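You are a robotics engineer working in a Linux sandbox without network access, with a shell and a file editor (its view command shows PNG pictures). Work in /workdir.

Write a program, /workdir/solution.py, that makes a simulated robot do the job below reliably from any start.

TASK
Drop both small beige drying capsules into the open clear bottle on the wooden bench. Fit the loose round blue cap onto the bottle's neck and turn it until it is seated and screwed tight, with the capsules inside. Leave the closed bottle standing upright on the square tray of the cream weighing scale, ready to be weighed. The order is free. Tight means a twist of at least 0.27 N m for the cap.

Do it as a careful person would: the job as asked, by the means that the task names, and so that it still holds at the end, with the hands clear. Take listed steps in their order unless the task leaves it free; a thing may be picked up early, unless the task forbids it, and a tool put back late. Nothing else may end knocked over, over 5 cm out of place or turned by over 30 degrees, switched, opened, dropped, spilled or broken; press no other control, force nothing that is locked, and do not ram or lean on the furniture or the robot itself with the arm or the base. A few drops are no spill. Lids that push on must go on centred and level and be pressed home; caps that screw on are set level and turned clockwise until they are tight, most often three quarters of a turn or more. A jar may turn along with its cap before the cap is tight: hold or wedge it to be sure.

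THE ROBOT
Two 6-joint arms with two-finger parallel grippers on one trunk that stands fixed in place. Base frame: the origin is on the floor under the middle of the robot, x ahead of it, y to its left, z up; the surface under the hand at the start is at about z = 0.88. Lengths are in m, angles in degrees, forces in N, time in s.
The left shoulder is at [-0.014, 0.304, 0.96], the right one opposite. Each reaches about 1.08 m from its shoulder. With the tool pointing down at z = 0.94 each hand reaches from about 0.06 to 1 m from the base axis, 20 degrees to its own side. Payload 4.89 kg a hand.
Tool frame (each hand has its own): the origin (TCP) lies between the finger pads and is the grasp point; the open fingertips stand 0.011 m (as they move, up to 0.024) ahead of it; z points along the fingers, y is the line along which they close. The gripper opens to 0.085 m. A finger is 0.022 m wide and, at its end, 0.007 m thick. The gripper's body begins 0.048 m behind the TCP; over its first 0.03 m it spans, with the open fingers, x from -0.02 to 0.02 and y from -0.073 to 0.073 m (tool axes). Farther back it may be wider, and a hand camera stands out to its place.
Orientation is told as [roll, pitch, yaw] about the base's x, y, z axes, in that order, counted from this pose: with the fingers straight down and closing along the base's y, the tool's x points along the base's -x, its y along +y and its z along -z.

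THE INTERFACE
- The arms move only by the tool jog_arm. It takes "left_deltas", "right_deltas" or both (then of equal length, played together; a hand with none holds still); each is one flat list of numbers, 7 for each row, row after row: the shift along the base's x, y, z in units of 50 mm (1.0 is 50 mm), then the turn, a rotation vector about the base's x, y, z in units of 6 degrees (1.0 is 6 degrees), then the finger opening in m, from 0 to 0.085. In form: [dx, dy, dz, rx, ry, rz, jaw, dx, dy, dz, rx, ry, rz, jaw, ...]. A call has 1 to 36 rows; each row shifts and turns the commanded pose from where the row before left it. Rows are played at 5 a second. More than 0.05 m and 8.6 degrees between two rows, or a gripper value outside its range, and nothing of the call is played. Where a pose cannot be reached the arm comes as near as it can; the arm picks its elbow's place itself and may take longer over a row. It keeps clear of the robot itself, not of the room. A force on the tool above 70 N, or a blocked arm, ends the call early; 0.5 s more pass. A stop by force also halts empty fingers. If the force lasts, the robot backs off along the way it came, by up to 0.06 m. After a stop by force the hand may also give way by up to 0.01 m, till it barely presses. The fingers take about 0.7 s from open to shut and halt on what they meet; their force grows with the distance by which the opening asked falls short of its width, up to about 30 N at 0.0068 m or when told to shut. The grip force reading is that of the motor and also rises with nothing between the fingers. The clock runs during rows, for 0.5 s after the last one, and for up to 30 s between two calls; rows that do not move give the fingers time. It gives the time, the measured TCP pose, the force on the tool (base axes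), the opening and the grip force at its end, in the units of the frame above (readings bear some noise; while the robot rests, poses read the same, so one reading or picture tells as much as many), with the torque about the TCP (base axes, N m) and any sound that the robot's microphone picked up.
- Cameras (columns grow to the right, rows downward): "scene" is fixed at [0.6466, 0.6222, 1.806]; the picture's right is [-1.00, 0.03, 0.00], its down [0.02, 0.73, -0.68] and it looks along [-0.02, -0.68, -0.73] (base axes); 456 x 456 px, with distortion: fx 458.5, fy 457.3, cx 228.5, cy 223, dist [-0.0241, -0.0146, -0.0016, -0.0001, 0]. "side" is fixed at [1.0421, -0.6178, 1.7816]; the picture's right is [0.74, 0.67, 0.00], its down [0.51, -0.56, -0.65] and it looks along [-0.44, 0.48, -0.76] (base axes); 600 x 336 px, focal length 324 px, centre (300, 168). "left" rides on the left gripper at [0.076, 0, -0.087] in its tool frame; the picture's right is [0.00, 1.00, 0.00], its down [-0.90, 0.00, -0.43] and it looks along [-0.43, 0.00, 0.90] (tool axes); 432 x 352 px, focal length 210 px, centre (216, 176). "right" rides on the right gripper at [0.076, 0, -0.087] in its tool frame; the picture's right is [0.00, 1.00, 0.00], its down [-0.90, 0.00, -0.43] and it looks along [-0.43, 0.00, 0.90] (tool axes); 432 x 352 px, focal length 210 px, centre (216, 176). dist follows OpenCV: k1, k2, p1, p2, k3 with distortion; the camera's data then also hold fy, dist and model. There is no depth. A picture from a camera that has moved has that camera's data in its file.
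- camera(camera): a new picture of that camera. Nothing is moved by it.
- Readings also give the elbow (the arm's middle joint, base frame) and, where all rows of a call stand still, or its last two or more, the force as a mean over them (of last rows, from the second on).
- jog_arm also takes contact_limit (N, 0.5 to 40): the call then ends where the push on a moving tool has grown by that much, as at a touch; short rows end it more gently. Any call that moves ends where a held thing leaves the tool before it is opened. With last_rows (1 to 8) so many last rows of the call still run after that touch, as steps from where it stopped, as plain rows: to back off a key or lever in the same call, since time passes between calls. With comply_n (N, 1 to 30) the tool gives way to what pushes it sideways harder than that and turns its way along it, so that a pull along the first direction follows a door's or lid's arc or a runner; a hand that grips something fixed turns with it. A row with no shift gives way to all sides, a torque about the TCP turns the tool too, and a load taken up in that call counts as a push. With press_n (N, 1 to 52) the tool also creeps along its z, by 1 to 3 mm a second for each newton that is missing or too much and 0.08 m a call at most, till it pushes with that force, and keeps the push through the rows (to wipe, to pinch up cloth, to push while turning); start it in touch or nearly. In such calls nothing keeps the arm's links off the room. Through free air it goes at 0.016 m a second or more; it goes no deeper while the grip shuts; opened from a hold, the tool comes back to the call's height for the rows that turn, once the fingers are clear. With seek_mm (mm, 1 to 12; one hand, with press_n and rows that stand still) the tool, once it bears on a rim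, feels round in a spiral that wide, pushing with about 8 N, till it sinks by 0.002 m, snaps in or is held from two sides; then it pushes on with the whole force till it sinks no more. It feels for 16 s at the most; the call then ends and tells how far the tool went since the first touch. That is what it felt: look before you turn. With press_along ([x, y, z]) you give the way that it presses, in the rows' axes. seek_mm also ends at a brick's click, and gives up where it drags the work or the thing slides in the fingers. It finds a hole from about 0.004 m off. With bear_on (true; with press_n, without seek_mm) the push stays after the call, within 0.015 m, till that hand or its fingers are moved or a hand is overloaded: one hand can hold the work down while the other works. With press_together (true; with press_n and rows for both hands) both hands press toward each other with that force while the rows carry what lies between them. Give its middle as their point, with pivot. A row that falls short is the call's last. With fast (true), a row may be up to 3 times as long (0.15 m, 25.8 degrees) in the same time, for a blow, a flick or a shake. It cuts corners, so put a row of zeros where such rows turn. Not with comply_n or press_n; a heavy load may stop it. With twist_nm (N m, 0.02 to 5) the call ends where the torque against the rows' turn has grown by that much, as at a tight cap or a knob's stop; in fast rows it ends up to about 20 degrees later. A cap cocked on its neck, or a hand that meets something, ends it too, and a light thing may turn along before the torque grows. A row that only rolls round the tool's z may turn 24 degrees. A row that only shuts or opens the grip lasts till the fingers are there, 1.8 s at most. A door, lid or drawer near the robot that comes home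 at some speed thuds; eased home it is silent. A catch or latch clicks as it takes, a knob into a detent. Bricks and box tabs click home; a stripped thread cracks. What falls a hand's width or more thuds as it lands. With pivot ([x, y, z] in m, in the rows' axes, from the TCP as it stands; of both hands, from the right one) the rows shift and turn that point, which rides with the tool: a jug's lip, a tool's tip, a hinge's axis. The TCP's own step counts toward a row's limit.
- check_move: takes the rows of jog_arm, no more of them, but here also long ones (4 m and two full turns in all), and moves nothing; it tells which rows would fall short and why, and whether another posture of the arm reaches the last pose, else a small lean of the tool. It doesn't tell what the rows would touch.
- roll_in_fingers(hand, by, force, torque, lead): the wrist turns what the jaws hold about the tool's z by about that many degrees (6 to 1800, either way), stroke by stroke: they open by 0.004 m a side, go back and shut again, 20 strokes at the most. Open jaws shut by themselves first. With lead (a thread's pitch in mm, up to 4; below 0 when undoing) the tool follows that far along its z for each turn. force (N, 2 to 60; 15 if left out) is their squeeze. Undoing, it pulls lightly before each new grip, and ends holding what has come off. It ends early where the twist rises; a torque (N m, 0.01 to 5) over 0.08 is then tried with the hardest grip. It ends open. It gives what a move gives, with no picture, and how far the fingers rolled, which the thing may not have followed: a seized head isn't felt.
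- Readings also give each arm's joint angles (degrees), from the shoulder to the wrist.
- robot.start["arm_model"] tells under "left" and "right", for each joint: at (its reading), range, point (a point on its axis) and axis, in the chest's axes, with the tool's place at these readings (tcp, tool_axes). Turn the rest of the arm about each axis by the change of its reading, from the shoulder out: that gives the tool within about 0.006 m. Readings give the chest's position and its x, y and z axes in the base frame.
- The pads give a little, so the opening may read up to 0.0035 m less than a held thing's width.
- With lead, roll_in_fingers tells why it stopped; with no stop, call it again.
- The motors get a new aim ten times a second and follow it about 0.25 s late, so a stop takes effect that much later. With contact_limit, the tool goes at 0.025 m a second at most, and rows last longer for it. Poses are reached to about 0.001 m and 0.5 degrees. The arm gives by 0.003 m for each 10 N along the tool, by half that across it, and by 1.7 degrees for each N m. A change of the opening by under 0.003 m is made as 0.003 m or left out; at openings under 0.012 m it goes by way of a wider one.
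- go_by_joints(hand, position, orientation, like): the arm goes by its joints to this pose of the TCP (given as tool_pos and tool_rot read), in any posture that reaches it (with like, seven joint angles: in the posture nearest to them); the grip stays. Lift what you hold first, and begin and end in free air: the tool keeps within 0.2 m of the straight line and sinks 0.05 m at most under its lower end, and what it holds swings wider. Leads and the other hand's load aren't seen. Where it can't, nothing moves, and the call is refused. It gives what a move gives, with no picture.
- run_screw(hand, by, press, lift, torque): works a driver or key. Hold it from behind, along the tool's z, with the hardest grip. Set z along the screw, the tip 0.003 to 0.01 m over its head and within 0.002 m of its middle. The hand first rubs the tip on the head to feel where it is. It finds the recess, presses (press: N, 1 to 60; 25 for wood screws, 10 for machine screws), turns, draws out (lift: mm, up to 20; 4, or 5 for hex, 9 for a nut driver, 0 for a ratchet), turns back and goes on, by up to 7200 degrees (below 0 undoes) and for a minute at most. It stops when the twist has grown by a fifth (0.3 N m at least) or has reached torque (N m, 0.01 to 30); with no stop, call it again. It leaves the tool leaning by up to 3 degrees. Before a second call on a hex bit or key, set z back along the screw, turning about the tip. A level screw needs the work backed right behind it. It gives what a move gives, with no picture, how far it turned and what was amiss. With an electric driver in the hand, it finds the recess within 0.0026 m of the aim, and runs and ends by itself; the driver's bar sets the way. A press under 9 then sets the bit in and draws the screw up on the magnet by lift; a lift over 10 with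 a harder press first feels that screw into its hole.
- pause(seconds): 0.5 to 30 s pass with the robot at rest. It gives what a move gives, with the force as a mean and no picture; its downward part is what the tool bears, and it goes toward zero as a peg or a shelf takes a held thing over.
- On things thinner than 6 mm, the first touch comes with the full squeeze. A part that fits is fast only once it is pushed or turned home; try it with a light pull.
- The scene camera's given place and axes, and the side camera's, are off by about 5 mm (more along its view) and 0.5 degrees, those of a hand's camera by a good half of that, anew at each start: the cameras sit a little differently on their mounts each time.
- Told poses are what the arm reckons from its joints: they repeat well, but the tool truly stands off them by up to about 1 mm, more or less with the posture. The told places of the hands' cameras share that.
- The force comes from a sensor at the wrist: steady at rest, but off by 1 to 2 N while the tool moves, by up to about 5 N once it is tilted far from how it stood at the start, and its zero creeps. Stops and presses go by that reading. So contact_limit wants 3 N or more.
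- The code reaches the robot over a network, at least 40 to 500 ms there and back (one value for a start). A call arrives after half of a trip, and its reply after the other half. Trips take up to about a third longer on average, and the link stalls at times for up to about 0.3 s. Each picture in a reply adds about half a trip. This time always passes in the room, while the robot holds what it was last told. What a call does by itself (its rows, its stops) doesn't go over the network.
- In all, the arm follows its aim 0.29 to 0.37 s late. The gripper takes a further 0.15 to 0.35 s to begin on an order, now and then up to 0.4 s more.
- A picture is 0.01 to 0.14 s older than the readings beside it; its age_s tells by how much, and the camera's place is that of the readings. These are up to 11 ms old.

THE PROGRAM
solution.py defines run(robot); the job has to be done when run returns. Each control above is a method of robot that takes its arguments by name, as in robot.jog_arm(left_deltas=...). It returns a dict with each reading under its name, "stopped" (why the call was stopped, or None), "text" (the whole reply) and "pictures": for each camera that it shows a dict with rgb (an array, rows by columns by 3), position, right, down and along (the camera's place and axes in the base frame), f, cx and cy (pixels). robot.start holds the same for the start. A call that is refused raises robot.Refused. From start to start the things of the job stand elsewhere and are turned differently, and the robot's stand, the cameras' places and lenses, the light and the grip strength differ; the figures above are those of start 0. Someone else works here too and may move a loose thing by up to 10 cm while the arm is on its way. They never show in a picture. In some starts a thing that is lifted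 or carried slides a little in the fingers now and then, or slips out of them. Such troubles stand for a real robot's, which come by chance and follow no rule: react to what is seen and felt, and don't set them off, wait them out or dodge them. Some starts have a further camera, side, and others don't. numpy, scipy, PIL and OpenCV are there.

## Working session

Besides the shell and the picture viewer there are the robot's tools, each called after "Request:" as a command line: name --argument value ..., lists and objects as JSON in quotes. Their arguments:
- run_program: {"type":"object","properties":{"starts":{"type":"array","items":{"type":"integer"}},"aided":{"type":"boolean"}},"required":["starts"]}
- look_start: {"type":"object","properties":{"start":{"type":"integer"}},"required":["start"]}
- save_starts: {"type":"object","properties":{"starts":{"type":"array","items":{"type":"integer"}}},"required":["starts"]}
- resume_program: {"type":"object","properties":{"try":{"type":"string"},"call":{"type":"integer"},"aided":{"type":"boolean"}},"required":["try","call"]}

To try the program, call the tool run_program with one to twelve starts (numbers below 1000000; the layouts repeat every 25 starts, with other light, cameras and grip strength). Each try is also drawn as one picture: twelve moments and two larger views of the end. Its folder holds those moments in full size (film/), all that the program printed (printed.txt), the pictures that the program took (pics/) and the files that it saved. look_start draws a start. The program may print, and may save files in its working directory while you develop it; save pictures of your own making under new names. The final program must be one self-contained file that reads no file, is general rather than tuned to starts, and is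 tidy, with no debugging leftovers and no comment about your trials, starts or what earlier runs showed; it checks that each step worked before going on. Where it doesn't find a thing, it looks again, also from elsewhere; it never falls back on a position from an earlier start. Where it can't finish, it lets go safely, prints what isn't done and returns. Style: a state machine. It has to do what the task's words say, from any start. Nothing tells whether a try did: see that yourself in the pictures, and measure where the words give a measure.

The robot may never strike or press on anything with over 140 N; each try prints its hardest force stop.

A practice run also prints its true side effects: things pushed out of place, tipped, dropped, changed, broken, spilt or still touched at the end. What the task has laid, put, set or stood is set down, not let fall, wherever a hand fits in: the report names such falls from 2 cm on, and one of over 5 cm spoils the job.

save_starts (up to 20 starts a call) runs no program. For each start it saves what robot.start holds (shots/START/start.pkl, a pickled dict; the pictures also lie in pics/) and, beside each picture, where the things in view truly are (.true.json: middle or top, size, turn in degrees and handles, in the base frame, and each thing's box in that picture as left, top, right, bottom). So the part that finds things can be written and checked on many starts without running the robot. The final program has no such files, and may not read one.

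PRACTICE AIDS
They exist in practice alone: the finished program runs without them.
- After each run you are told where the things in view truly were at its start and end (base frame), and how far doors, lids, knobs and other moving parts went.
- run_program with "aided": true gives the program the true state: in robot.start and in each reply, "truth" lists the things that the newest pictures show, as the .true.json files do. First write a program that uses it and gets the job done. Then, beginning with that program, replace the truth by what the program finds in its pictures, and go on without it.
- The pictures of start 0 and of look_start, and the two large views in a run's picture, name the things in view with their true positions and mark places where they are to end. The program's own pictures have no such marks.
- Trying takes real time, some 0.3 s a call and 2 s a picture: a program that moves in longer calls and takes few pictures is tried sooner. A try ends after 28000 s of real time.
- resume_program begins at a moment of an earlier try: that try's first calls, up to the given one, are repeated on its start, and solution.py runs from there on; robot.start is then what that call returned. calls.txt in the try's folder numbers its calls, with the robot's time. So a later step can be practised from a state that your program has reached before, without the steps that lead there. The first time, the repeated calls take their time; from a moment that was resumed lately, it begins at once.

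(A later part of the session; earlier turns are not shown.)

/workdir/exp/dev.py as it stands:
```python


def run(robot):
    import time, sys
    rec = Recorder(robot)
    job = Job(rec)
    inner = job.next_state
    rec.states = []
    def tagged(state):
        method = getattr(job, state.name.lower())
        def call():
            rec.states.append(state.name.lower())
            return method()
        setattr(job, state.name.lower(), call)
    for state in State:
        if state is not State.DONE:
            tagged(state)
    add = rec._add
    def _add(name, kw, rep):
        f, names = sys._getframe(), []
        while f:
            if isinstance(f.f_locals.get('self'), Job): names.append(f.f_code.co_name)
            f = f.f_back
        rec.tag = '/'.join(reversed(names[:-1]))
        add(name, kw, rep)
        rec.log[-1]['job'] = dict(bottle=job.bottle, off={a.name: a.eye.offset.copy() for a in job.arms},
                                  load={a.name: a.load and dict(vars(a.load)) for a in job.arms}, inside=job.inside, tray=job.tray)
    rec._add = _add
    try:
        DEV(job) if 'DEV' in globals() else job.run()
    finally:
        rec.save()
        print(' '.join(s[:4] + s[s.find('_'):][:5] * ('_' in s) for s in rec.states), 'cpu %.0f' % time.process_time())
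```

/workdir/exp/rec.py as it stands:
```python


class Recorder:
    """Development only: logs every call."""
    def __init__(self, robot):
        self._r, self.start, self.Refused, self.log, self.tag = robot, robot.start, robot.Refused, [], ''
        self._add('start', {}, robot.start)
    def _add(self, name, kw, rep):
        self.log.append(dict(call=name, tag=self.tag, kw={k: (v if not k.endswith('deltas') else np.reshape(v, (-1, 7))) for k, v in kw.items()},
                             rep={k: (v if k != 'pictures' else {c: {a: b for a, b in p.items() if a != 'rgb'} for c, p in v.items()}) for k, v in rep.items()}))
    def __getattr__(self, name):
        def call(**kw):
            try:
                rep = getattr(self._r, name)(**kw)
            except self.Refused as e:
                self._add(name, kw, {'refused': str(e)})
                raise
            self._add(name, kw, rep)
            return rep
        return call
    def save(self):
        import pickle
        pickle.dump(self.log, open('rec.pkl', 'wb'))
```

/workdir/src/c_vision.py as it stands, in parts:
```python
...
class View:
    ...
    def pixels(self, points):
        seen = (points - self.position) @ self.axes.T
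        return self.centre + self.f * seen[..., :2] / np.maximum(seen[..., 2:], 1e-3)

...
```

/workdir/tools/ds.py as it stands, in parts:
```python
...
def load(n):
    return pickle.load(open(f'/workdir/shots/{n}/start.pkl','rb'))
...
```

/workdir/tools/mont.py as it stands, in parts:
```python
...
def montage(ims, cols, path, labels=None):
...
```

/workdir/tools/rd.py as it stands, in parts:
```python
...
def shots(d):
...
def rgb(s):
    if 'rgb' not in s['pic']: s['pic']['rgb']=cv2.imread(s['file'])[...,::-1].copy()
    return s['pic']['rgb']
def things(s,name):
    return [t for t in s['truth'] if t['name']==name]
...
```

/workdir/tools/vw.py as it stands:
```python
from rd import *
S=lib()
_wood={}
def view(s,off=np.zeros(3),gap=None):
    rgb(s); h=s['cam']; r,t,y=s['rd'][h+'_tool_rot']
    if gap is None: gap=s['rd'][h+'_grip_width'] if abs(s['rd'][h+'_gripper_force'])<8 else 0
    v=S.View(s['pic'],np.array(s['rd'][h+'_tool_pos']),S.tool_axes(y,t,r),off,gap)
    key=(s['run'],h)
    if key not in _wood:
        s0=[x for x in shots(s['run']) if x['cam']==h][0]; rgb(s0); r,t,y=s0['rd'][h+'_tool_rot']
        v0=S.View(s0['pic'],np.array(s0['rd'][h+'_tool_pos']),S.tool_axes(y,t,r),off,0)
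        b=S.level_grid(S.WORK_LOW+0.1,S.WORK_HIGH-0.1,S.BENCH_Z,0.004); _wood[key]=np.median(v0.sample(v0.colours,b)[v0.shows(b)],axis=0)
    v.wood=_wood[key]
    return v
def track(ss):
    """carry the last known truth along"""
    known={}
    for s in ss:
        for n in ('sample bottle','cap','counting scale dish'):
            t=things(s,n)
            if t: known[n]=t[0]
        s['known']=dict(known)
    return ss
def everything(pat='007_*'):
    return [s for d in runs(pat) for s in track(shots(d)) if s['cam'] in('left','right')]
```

```bash
cd /workdir && cat > tools/evcap2.py <<'E'
import pickle,numpy as np
R=[r for r in pickle.load(open('/tmp/evcap.pkl','rb')) if r[0]=='TP']
def st(n,rs,i):
    v=np.array([r[i] for r in rs]); print(n,len(v),np.percentile(v,[0,5,50,95,100]).round(2) if len(v) else '')
for k in('cap','bottle'):
  for nm,lo,hi in(('up',-1,45),('side',45,135),('down',135,200)):
    rs=[r for r in R if r[1]==k and lo<r[3]<=hi]
    if not rs: continue
    print('--',k,nm,'wrong attitude',[(r[2],r[4].tolist(),r[5]) for r in rs if (abs(r[4][2])<.5)!=(nm=='side')][:8])
    st(' misfit',rs,5); st(' err',rs,9); st(' uneven',rs,6); st(' uneven near',[r for r in rs if r[8]<0.33 and r[7]>0.55],6); st(' dt',rs,11)
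print([(r[2],r[6],r[7],r[8]) for r in R if r[1]=='cap' and 45<r[3]<135 and r[7]>0.45])
print([(r[2],r[5],r[6],r[7],round(r[10])) for r in R if r[10] is not None])
print([(r[2],r[6],r[7],r[8]) for r in R if r[1]=='cap' and r[3]<45 and r[6]>0.2])
E
python3 tools/evcap2.py
```

```text
-- cap up wrong attitude [('8:040_l', [0.99, 0.15, 0.0], np.float64(0.38)), ('10:013_r', [-0.1, 0.99, 0.0], np.float64(1.48)), ('10:081_r', [-0.3, 0.95, 0.0], np.float64(0.62)), ('12:004_l', [0.99, -0.15, 0.0], np.float64(1.1)), ('15:063_r', [-0.49, 0.87, 0.0], np.float64(1.6)), ('5:013_r', [0.99, 0.11, 0.0], np.float64(1.76)), ('5:027_l', [0.93, 0.37, 0.0], np.float64(1.5)), ('10:013_r', [1.0, 0.05, 0.0], np.float64(1.53))]
 misfit 215 [0.16 0.32 0.76 1.56 1.91]
 err 215 [ 0.2   0.67  2.8   7.63 13.1 ]
 uneven 215 [0.01 0.02 0.04 0.2  0.7 ]
 uneven near 108 [0.01 0.02 0.06 0.16 0.7 ]
 dt 215 [0.18 0.23 0.48 0.72 0.89]
-- cap side wrong attitude [('1:129_l', [-0.0, -0.0, -1.0], np.float64(0.3)), ('1:131_l', [-0.0, -0.0, -1.0], np.float64(0.67)), ('1:134_l', [-0.0, -0.0, -1.0], np.float64(0.86)), ('5:130_l', [-0.0, -0.0, -1.0], np.float64(0.45)), ('5:132_l', [-0.0, -0.0, -1.0], np.float64(0.76)), ('5:135_l', [-0.0, -0.0, -1.0], np.float64(0.92)), ('5:138_l', [-0.0, -0.0, -1.0], np.float64(0.9)), ('10:127_l', [-0.0, -0.0, -1.0], np.float64(1.26))]
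 misfit 24 [0.26 0.31 0.82 1.24 1.35]
 err 24 [ 0.4   1.2   3.   12.63 12.9 ]
 uneven 24 [0.1  0.15 0.34 1.47 1.59]
 uneven near 13 [0.1  0.2  1.24 1.52 1.59]
 dt 24 [0.19 0.19 0.35 0.54 0.55]
-- cap down wrong attitude [('10:160_l', [1.0, 0.09, 0.0], np.float64(1.12)), ('10:170_r', [0.12, 0.99, 0.0], np.float64(1.13))]
 misfit 28 [0.2  0.23 0.66 1.38 1.84]
 err 28 [0.8  0.9  2.35 5.48 9.2 ]
 uneven 28 [0.18 0.31 0.44 0.67 0.73]
 uneven near 11 [0.31 0.32 0.54 0.66 0.68]
 dt 28 [0.21 0.22 0.27 0.56 0.66]
-- bottle side wrong attitude []
 misfit 33 [0.64 0.66 1.64 1.97 1.99]
 err 33 [0.7  0.86 2.4  7.56 9.  ]
 uneven 33 [0.04 0.05 0.27 0.49 0.5 ]
 uneven near 0 
 dt 33 [0.38 0.55 0.91 1.16 2.35]
[('1:129_l', 1.44, np.float64(0.74), 0.3), ('1:131_l', 1.48, np.float64(0.74), 0.3), ('1:134_l', 0.26, np.float64(0.75), 0.3), ('1:137_l', 0.6, np.float64(0.76), 0.16), ('5:130_l', 1.36, np.float64(0.74), 0.3), ('5:132_l', 1.41, np.float64(0.74), 0.3), ('5:135_l', 0.35, np.float64(0.74), 0.3), ('5:138_l', 1.24, np.float64(0.66), 0.17), ('10:127_l', 0.27, np.float64(0.96), 0.29), ('10:129_l', 1.38, np.float64(0.74), 0.3), ('10:131_l', 1.59, np.float64(0.74), 0.3), ('10:134_l', 0.1, np.float64(0.58), 0.29), ('10:137_l', 0.64, np.float64(0.76), 0.16)]
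[('8:161_r', np.float64(1.71), 0.07, np.float64(0.13), 0), ('8:172_l', np.float64(0.64), 0.29, np.float64(0.27), -2), ('8:183_l', np.float64(1.97), 0.33, np.float64(0.1), -163), ('8:195_r', np.float64(1.49), 0.16, np.float64(0.01), -1), ('8:197_r', np.float64(0.95), 0.04, np.float64(0.35), 2), ('8:216_r', np.float64(1.94), 0.05, np.float64(0.11), -1), ('8:229_l', np.float64(1.82), 0.49, np.float64(0.67), -62), ('8:238_l', np.float64(1.35), 0.2, np.float64(0.0), 177), ('8:243_r', np.float64(0.89), 0.5, np.float64(0.02), 19), ('8:249_r', np.float64(1.73), 0.25, np.float64(0.06), 180), ('8:252_r', np.float64(0.68), 0.05, np.float64(0.31), -2), ('8:270_r', np.float64(1.88), 0.06, np.float64(0.17), 0), ('8:272_r', np.float64(1.05), 0.04, np.float64(0.36), 2), ('8:291_l', np.float64(0.64), 0.06, np.float64(0.09), 2), ('8:303_r', np.float64(1.55), 0.16, np.float64(0.1), 179), ('12:153_r', np.float64(1.67), 0.36, np.float64(0.64), 7), ('12:159_l', np.float64(1.92), 0.34, np.float64(0.28), 9), ('12:161_l', np.float64(1.64), 0.27, np.float64(0.24), 5), ('12:169_r', np.float64(1.65), 0.42, np.float64(0.46), 53), ('12:174_r', np.float64(1.82), 0.37, np.float64(0.45), -44), ('12:188_l', np.float64(1.1), 0.27, np.float64(0.33), 3), ('12:208_r', np.float64(1.97), 0.42, np.float64(0.62), -12), ('12:215_l', np.float64(1.33), 0.28, np.float64(0.29), 6), ('12:223_r', np.float64(1.99), 0.49, np.float64(0.64), 13), ('12:228_r', np.float64(1.9), 0.36, np.float64(0.63), 13), ('12:242_l', np.float64(1.04), 0.26, np.float64(0.41), 1), ('12:262_r', np.float64(1.69), 0.44, np.float64(0.55), 31), ('12:267_l', np.float64(1.63), 0.27, np.float64(0.27), 4), ('12:269_l', np.float64(1.24), 0.26, np.float64(0.15), 6), ('12:282_r', np.float64(1.89), 0.34, np.float64(0.63), -11), ('12:285_l', np.float64(1.5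), 0.2, np.float64(0.05), -178), ('12:296_l', np.float64(0.94), 0.23, np.float64(0.45), 180), ('12:310_r', np.float64(1.88), 0.47, np.float64(0.54), 23)]
[('8:040_l', 0.58, np.float64(0.62), 0.19), ('10:013_r', 0.54, np.float64(0.54), 0.59), ('10:081_r', 0.66, np.float64(0.66), 0.35), ('12:004_l', 0.56, np.float64(0.5), 0.52), ('13:030_r', 0.7, np.float64(0.8), 0.31), ('14:106_l', 0.21, np.float64(0.89), 0.16), ('15:063_r', 0.6, np.float64(0.51), 0.33), ('20:015_r', 0.22, np.float64(0.75), 0.61), ('5:013_r', 0.5, np.float64(0.35), 0.65), ('5:027_l', 0.56, np.float64(0.48), 0.28), ('10:013_r', 0.56, np.float64(0.34), 0.59)]
```

```bash
cd /workdir && python3 - <<'E'
import sys; sys.path.insert(0,'/workdir/tools')
from vw import *
ims=[];ls=[]
for d,names in(('009_start8',['148','152','181','183','243','161']),('009_start12',['159','161','188','269','285','296'])):
    for s in shots('/workdir/runs/'+d):
        if s['name'].split(':')[1][:3] in names:
            v=view(s); c=np.array(things(s,'cap')[0]['centre']); u,w=v.pixels(c).astype(int); h=30
            def cr(im): return cv2.resize(cv2.copyMakeBorder(im,h,h,h,h,0)[w:w+2*h,u:u+2*h],None,fx=3,fy=3,interpolation=cv2.INTER_NEAREST)
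            b=v.blueness; top=np.percentile(b[b>0.1],75)
            m=np.dstack([(b>0.1)*120,(b>0.5*top)*200,np.clip(b/top*128+64,0,255)]).astype(np.uint8)
            ims+= [cr(rgb(s)),cr(m)]; ls+=[s['name'],'%.2f'%top]
montage(ims,8,'/workdir/view/a.png',ls)
E
```

```text
Traceback (most recent call last):
  File "<stdin>", line 7, in <module>
IndexError: list index out of range
```

View /workdir/view/a.png

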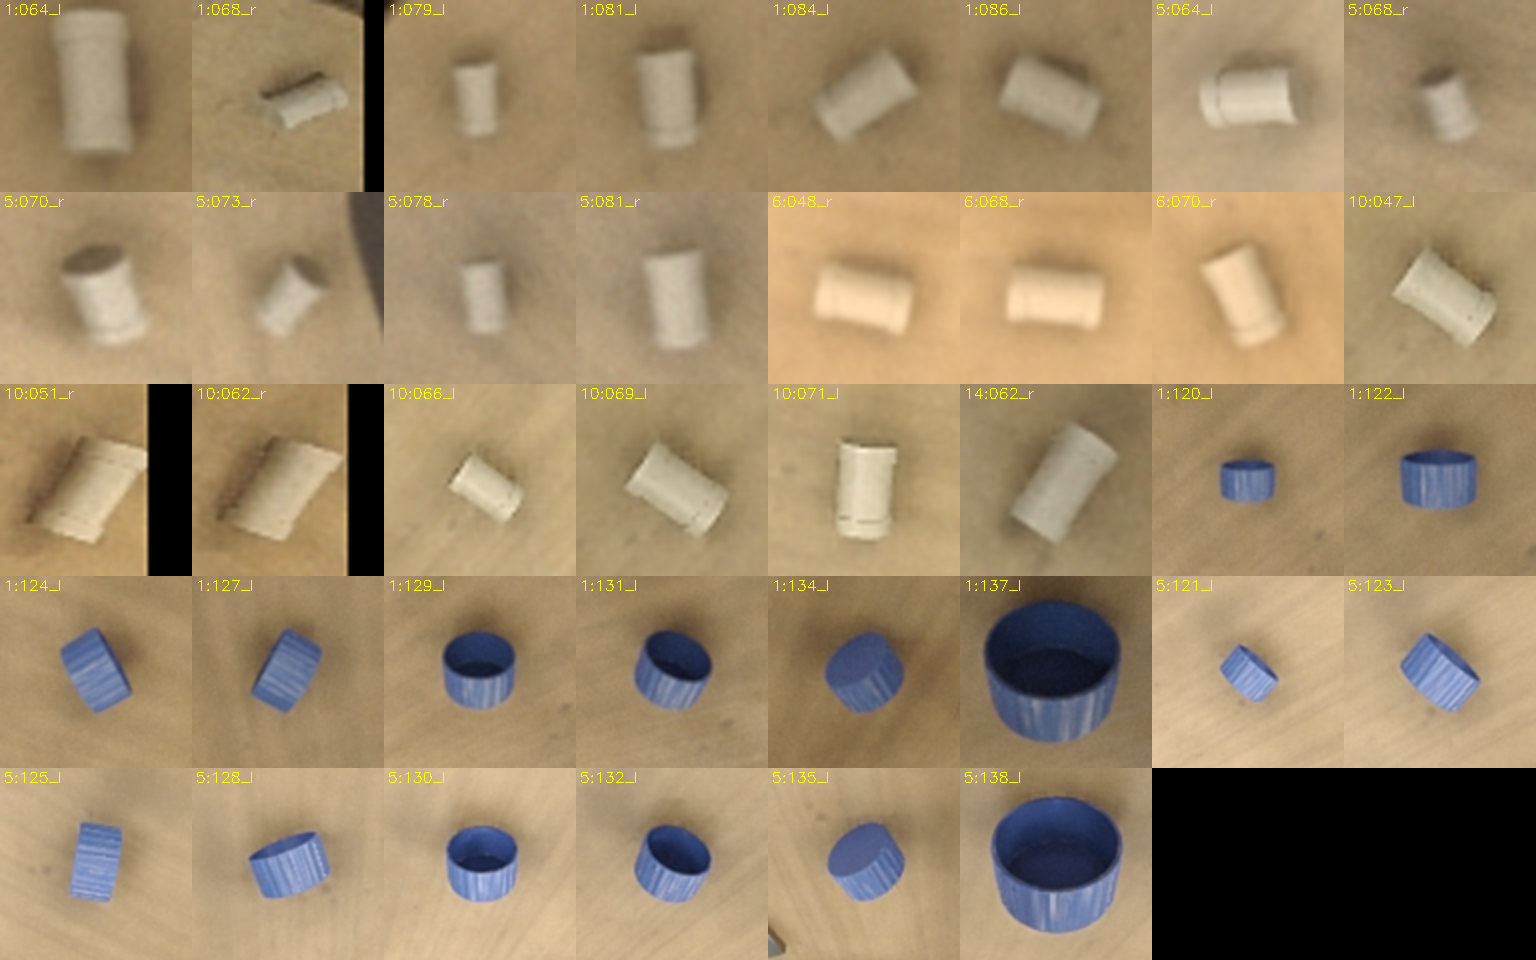

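```bash
cd /workdir; ls; ls src exp exp/src_v1 tools runs; wc -l src/*.py exp/src_v1/*.py; cat build.sh; cat src/a_head.py
```

```text
build.sh
exp
pics
runs
shots
solution.py
src
start0
tools
view
exp:
base.py
dev.py
e1.py
e2.py
e3.py
e4.py
e5.py
e6.py
e7.py
rec.py
src_v1

exp/src_v1:
a_head.py
b_motion.py
c_vision.py
d_plan.py
e_job.py

runs:
003_start0
004_start0
005_start0
006_start0
007_start1
007_start16
007_start18
007_start19
007_start2
007_start21
007_start22
007_start23
007_start3
007_start4
007_start5
007_start6
008_start23
008_start7
009_start10
009_start11
009_start12
009_start13
009_start14
009_start15
009_start17
009_start20
009_start24
009_start29
009_start8
009_start9
010_start1
010_start10
010_start14
010_start2
010_start5
010_start6
011_start20

src:
a_head.py
b_motion.py
c_vision.py
d_plan.py
e_job.py

tools:
_lib.py
acc.py
bytag.py
crop.py
ds.py
evcap.py
evcap2.py
mont.py
moved.py
pics.py
rd.py
showlog.py
tl.py
vw.py
    95 src/a_head.py
   281 src/b_motion.py
   470 src/c_vision.py
    57 src/d_plan.py
   569 src/e_job.py
    72 exp/src_v1/a_head.py
   281 exp/src_v1/b_motion.py
   390 exp/src_v1/c_vision.py
    72 exp/src_v1/d_plan.py
   569 exp/src_v1/e_job.py
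  2856 total
#!/bin/bash
# build.sh [dev [extra.py]]
cd /workdir
if [ "$1" = dev ]; then cat src/*.py exp/rec.py exp/dev.py $2 > solution.py; else cat src/*.py > solution.py; fi
python3 -c "import ast;ast.parse(open('solution.py').read())" && wc -l solution.py
"""Drop two drying capsules into a bottle, screw its cap tight and stand it on the scale."""

import enum
import math
from dataclasses import dataclass, replace
from functools import cached_property

import cv2
import numpy as np
from scipy.optimize import least_squares
from scipy.spatial.transform import Rotation

# Sizes of the things, in m.
BENCH_Z = 0.88
BOTTLE_R, BOTTLE_H, NECK_R = 0.035, 0.136, 0.0187
MOUTH_Z = BENCH_Z + BOTTLE_H
CAPSULE_R, CAPSULE_H = 0.010, 0.030
CAP_R, CAP_H = 0.0235, 0.026
CAP_SET, CAP_TIGHT = 0.133, 0.129       # the cap's middle over the bottle's foot: set on, and screwed down
TRAY_Z, TRAY_RIM_Z = 0.975, 1.013

# The part of the bench that the hands work on.
WORK_LOW, WORK_HIGH = np.array([0.19, -0.50]), np.array([0.84, 0.40])

# The hands.
WIDE = 0.085            # widest opening of the fingers
CLEAR_Z = 1.08          # a hand with a small thing in it passes over the bottle at this height
SIDE_CLEAR_Z = 1.11     # and a hand that lies on its side at this one
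HOLD_TILT = 78.0        # tilt of the hand that holds the bottle from the side
HOLD_HEIGHT = 0.058     # where it holds it, above the bottle's foot

UP = np.array([0.0, 0.0, 1.0])
FINGERS_DOWN = np.diag([-1.0, 1.0, -1.0])


@dataclass(frozen=True)
class Kind:
    """One of the job's things, taken as a cylinder, and how a hand takes it."""

    name: str
    radius: float
    height: float
    opening: float      # of the fingers, on the way to it
    rise: float         # when it stands: how far above its middle the pads take it
    lean: float         # when it has fallen: the hand's tilt,
    lead: float         # and how far ahead of the TCP its middle is held


CAPSULE = Kind("capsule", CAPSULE_R, CAPSULE_H, 0.045, 0.006, -30, 0.022)
CAP = Kind("cap", CAP_R, CAP_H, 0.068, 0.001, -30, 0.018)
BOTTLE = Kind("bottle", BOTTLE_R, CAP_TIGHT + CAP_H / 2, WIDE, 0.0, -18, 0.003)


class Trouble(Exception):
    """A step did not work; the state machine decides how to go on."""


class Slipped(Trouble):
    """A held thing has left the fingers."""

    def __init__(self, kind, where):
        super().__init__(f"the {kind.name} slipped out of the fingers")
        self.kind, self.where = kind, where


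def norm(vector):
    return float(np.linalg.norm(vector))


def heading(degrees):
    return np.array([math.cos(math.radians(degrees)), math.sin(math.radians(degrees)), 0.0])


def bearing(vector):
    return math.degrees(math.atan2(vector[1], vector[0]))


def nearest_turn(degrees, to):
    """The same direction, counted within half a turn of another."""
    return to + (degrees - to + 180) % 360 - 180


def at_height(point, z):
    return np.array([point[0], point[1], z])


def apart(a, b):
    """Horizontal distance between two points."""
    return math.hypot(a[0] - b[0], a[1] - b[1])


def around(point, reach):
    """The stretch of the bench round a point."""
    return point[:2] - reach, point[:2] + reach
```

```bash
cd /workdir; cat src/b_motion.py
```

```text
# ---------------------------------------------------------------- moving

def tool_axes(yaw, tilt, roll=0.0):
    return Rotation.from_euler("xyz", [roll, tilt, yaw], degrees=True).as_matrix() @ FINGERS_DOWN


@dataclass(frozen=True)
class Pose:
    """A TCP pose whose fingers close level: tilted about their closing line, then yawed."""

    at: np.ndarray
    yaw: float = 0.0
    tilt: float = 0.0

    @property
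    def axes(self):
        return tool_axes(self.yaw, self.tilt)

    def shifted(self, by):
        return replace(self, at=self.at + by)

    def lifted_to(self, z):
        return replace(self, at=at_height(self.at, z))

    def backed(self, distance):
        return self.shifted(-distance * self.axes[:, 2])

    def towards(self, goal, share):
        return Pose(self.at + share * (goal.at - self.at), self.yaw + share * (goal.yaw - self.yaw),
                    self.tilt + share * (goal.tilt - self.tilt))


class Chain:
    """Kinematics of one arm, from the robot's own model of it."""

    def __init__(self, start, hand):
        model = start["arm_model"][hand]
        axes, origin = np.array(start["chest axes"]).T, np.array(start["chest position"])
        self.used = [i for i, axis in enumerate(model["axis"]) if norm(axis) > 0.5]
        self.rest = np.array(model["at"])[self.used]
        self.limits = np.array(model["range"])[self.used]
        self.points = np.array(model["point"])[self.used] @ axes.T + origin
        self.axes = np.array(model["axis"])[self.used] @ axes.T
        self.axes /= np.linalg.norm(self.axes, axis=1, keepdims=True)
        self.tcp = axes @ model["tcp"] + origin
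        self.tool = Rotation.from_matrix(axes @ np.array(model["tool_axes"]).T).as_matrix()
        self.base = self.points[0]

    def forward(self, angles):
        """TCP, tool axes, and a point and the direction of each joint's axis."""
        turns = Rotation.from_rotvec(self.axes * (angles - self.rest)[:, None], degrees=True).as_matrix()
        turn, shift, points, axes = np.eye(3), np.zeros(3), [], []
        for point, axis, own in zip(self.points, self.axes, turns):
            points.append(turn @ point + shift)
            axes.append(turn @ axis)
            shift, turn = shift + turn @ (point - own @ point), turn @ own
        return turn @ self.tcp + shift, turn @ self.tool, np.array(points), np.array(axes)

    def solve(self, pose):
        """Joint angles for a pose, well inside their ranges, or None.

        A hand that comes from the side has its wrist flipped, which keeps the wrist off the bench.
        """
        sideways = pose.tilt > HOLD_TILT - 3
        azimuth = bearing(pose.at - self.base)
        sense = self.axes[0][2]
        roll = 0.0 if sideways else sense * (azimuth - pose.yaw)
        wrist = -1 if sideways else 1
        angles = np.array([sense * azimuth - 15, 15, 100, 20 if sideways else 110, 90 * wrist, roll])
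        goal = pose.axes
        for _ in range(30):
            tcp, tool, points, axes = self.forward(angles)
            miss = np.r_[pose.at - tcp, 0.3 * Rotation.from_matrix(goal @ tool.T).as_rotvec()]
            if norm(miss) < 3e-4:
                inside = np.all((angles > self.limits[:, 0] + 6) & (angles < self.limits[:, 1] - 6))
                bent = 14 < angles[2] < (147 if sideways else 156) and 25 < angles[4] * wrist < 155
                elbow = points[2]
                off_trunk = (elbow[0] > 0.0 or abs(elbow[1]) > 0.25) and not (sideways and angles[0] > 65)
                return angles if inside and bent and off_trunk else None
            jacobian = np.vstack([np.cross(axes, tcp - points).T, 0.3 * axes.T])
            step = np.degrees(jacobian.T @ np.linalg.solve(jacobian @ jacobian.T + 1e-4 * np.eye(6), miss))
            angles = angles + step * min(1.0, 25 / np.abs(step).max())
        return None

    def flipped(self, told):
        return told[self.used[4]] < 0

    def as_told(self, angles):
        told = np.zeros(7)
        told[self.used] = angles
        return told.tolist()


@dataclass
class Load:
    """What a hand holds."""

    name: str
    width: float            # the fingers' opening on it
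    place: np.ndarray       # its middle, in the tool frame
    tilt: float             # the hand's tilt at which it is upright


class Arm:
    """One arm with its gripper and camera. Both arms share the newest readings."""

    def __init__(self, robot, name, readings, rest):
        self.robot, self.name, self.readings, self.rest = robot, name, readings, rest
        self.chain, self.eye, self.load = Chain(robot.start, name), Eye(self), None
        self.opening = min(WIDE, self.width)
        self.yaw = readings[name + "_tool_rot"][2]

    @property
    def position(self):
        return np.array(self.readings[self.name + "_tool_pos"])

    @property
    def axes(self):
        roll, tilt, yaw = self.readings[self.name + "_tool_rot"]
        return tool_axes(yaw, tilt, roll)

    @property
    def pose(self):
        _, tilt, yaw = self.readings[self.name + "_tool_rot"]
        return Pose(self.position, self.yaw + (yaw - self.yaw + 180) % 360 - 180, tilt)

    @property
    def width(self):
        return self.readings[self.name + "_grip_width"]

    @property
    def force(self):
        return np.array(self.readings[self.name + "_contact_force"])

    @property
    def torque(self):
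        return np.array(self.readings[self.name + "_torque"])

    @property
    def sideways(self):
        return self.chain.flipped(self.readings[self.name + "_joint angles"])

    def reaches(self, *poses):
        return all(self.chain.solve(pose) is not None for pose in poses)

    def call(self, control, **arguments):
        try:
            reply = getattr(self.robot, control)(**arguments)
        except self.robot.Refused as refusal:
            raise Trouble(f"the {self.name} arm refused a move: {refusal}") from refusal
        self.readings.update(reply)
        if self.load and ("left the tool" in (reply["stopped"] or "") or self.width < self.load.width - 0.005):
            name, self.load = self.load.name, None
            raise Slipped(name, self.position)
        return reply

    def play(self, steps, **options):
        """Plays rows of (shift in m, rotation vector in degrees)."""
        rows = [[*(np.asarray(shift) / 0.05), *(np.asarray(turn) / 6), self.opening] for shift, turn in steps]
        return self.call("jog_arm", **{self.name + "_deltas": np.ravel(rows).tolist()}, **options)

    def grip(self, opening):
        self.opening = opening
        return self.play([(np.zeros(3), np.zeros(3))])

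    def take(self, name, width, centre, tilt):
        """Closes the fingers on a thing of this width, firmly unless it is small."""
        self.grip(width - 0.008 if width < 0.03 else 0.0)
        if not width - 0.004 < self.width < width + 0.003:
            found = self.width
            self.grip(min(WIDE, width + 0.025))
            raise Trouble(f"the fingers closed to {found * 1000:.0f} mm, which is not the {name}")
        place = self.axes.T @ (centre - self.position)
        self.load = Load(name, self.width, place * [1, 0, 1], tilt)

    def release(self, opening):
        self.load = None
        self.grip(opening)

    def bearing_load(self, at, yaw):
        """The pose that has the held thing upright, with its middle at a point."""
        pose = Pose(at, yaw, self.load.tilt)
        return pose.shifted(-pose.axes @ self.load.place)

    def move(self, goal, speed=0.22, opening=None):
        """Goes straight to a pose through free air, easing in and out."""
        if opening is not None:
            self.opening = opening
        start = self.pose
        turn = math.hypot(goal.yaw - start.yaw, goal.tilt - start.tilt)
        rows = math.ceil(1.5 * max(norm(goal.at - start.at) / (speed / 5), turn / 8, 1.0))
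        legs = math.ceil(rows / 34)
        rows = math.ceil(rows / legs)
        for leg in range(legs):
            start, end = self.pose, self.pose.towards(goal, 1 / (legs - leg))
            steps, at, axes = [], self.position, self.axes
            for share in np.arange(1, rows + 1) / rows:
                pose = start.towards(end, share * share * (3 - 2 * share))
                steps.append((pose.at - at, Rotation.from_matrix(pose.axes @ axes.T).as_rotvec(degrees=True)))
                at, axes = pose.at, pose.axes
            reply = self.play(steps + [(np.zeros(3), np.zeros(3))])
            self.yaw = end.yaw
            if reply["stopped"] or norm(self.position - end.at) > 0.008:
                raise Trouble(f"the {self.name} hand did not get there: {reply['stopped'] or 'it fell short'}")

    def settle_on(self, goal):
        """Takes out what is left between the hand and a pose it has just gone to."""
        for _ in range(2):
            if norm(goal.at - self.position) > 0.0004:
                self.move(goal)

    def travel(self, goal, speed=0.22, opening=None):
        """Goes to a pose over the top of everything on the bench."""
        height = max(CLEAR_Z, min(self.position[2], goal.at[2]))
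        if self.position[2] < height - 0.005:
            self.move(self.pose.lifted_to(height), speed)
        self.move(goal.lifted_to(max(height, goal.at[2])), speed, opening)
        if goal.at[2] < height:
            self.move(goal, speed)

    def feel(self, shift, limit, step=0.003):
        """Shifts the hand until it touches something; tells whether it did."""
        rows = min(36, math.ceil(norm(shift) / step))
        return bool(self.play([(shift / rows, np.zeros(3))] * rows, contact_limit=limit)["stopped"])

    def turn(self, degrees, **options):
        """Turns the held thing about its upright axis; tells whether something stopped that."""
        rows, yaw = math.ceil(abs(degrees) / 5), self.pose.yaw
        pivot = at_height(self.axes @ self.load.place, 0).tolist()
        self.yaw = yaw + degrees / 2
        stopped = self.play([(np.zeros(3), UP * degrees / rows)] * rows, pivot=pivot, **options)["stopped"]
        self.yaw = self.pose.yaw
        return bool(stopped)

    def swing(self, goal):
        """Changes between the wrist's two postures, in free air."""
        angles = self.chain.solve(goal)
        if angles is None:
            raise Trouble(f"the {self.name} arm cannot reach its new posture")
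        self.call("go_by_joints", hand=self.name, position=goal.at.tolist(), like=self.chain.as_told(angles),
                  orientation=[0.0, goal.tilt, (goal.yaw + 180) % 360 - 180])
        self.yaw = goal.yaw
        if norm(self.position - goal.at) > 0.01:
            raise Trouble(f"the {self.name} arm did not get into its new posture")


def hand_balls(opening):
    """The hand, its camera and the wrist as balls (x, y, z, radius) in the tool frame."""
    half = opening / 2
    balls = [(0, 0, -0.072, 0.026), (0, 0, -0.105, 0.040), (0, 0, -0.14, 0.044), (0, 0, -0.19, 0.046),
             (0, 0, -0.242, 0.065), (0.081, 0, -0.098, 0.032), (0.05, 0, -0.12, 0.02)]
    for side in (-1, 1):
        balls += [(x, side * (half + 0.005), z, 0.006) for x in (-0.006, 0.006) for z in (0.015, 0.003)]
        balls += [(0, side * (half + 0.010), -0.015, 0.013), (0, side * (half / 2 + 0.030), -0.040, 0.018),
                  (0, side * 0.052, -0.066, 0.021)]
    return np.array(balls, dtype=float)


def hand_posts(pose, opening):
    """A hand as upright posts, for the other hand to keep off."""
    balls = hand_balls(opening)
    centres = balls[:, :3] @ pose.axes.T + pose.at
    return np.c_[centres[:, :2], balls[:, 3], centres[:, 2] + balls[:, 3]].tolist()


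def bottle_posts(at):
    """The bottle as upright posts (x, y, radius, top)."""
    return [(at[0], at[1], radius, BENCH_Z + height)
            for radius, height in ((BOTTLE_R, 0.098), (0.029, 0.110), (0.021, BOTTLE_H))]


def clearance(pose, opening, posts):
    """Least gap between the hand at a pose and some upright posts."""
    balls, posts = hand_balls(opening), np.reshape(posts, (-1, 4))
    centres = balls[:, :3] @ pose.axes.T + pose.at
    beside = np.linalg.norm(centres[:, None, :2] - posts[None, :, :2], axis=2) - posts[:, 2]
    above = centres[:, None, 2] - posts[:, 3]
    gaps = np.where(above > 0, np.hypot(np.maximum(beside, 0), above), beside) - balls[:, 3:]
    return float(gaps.min(initial=1.0))
```

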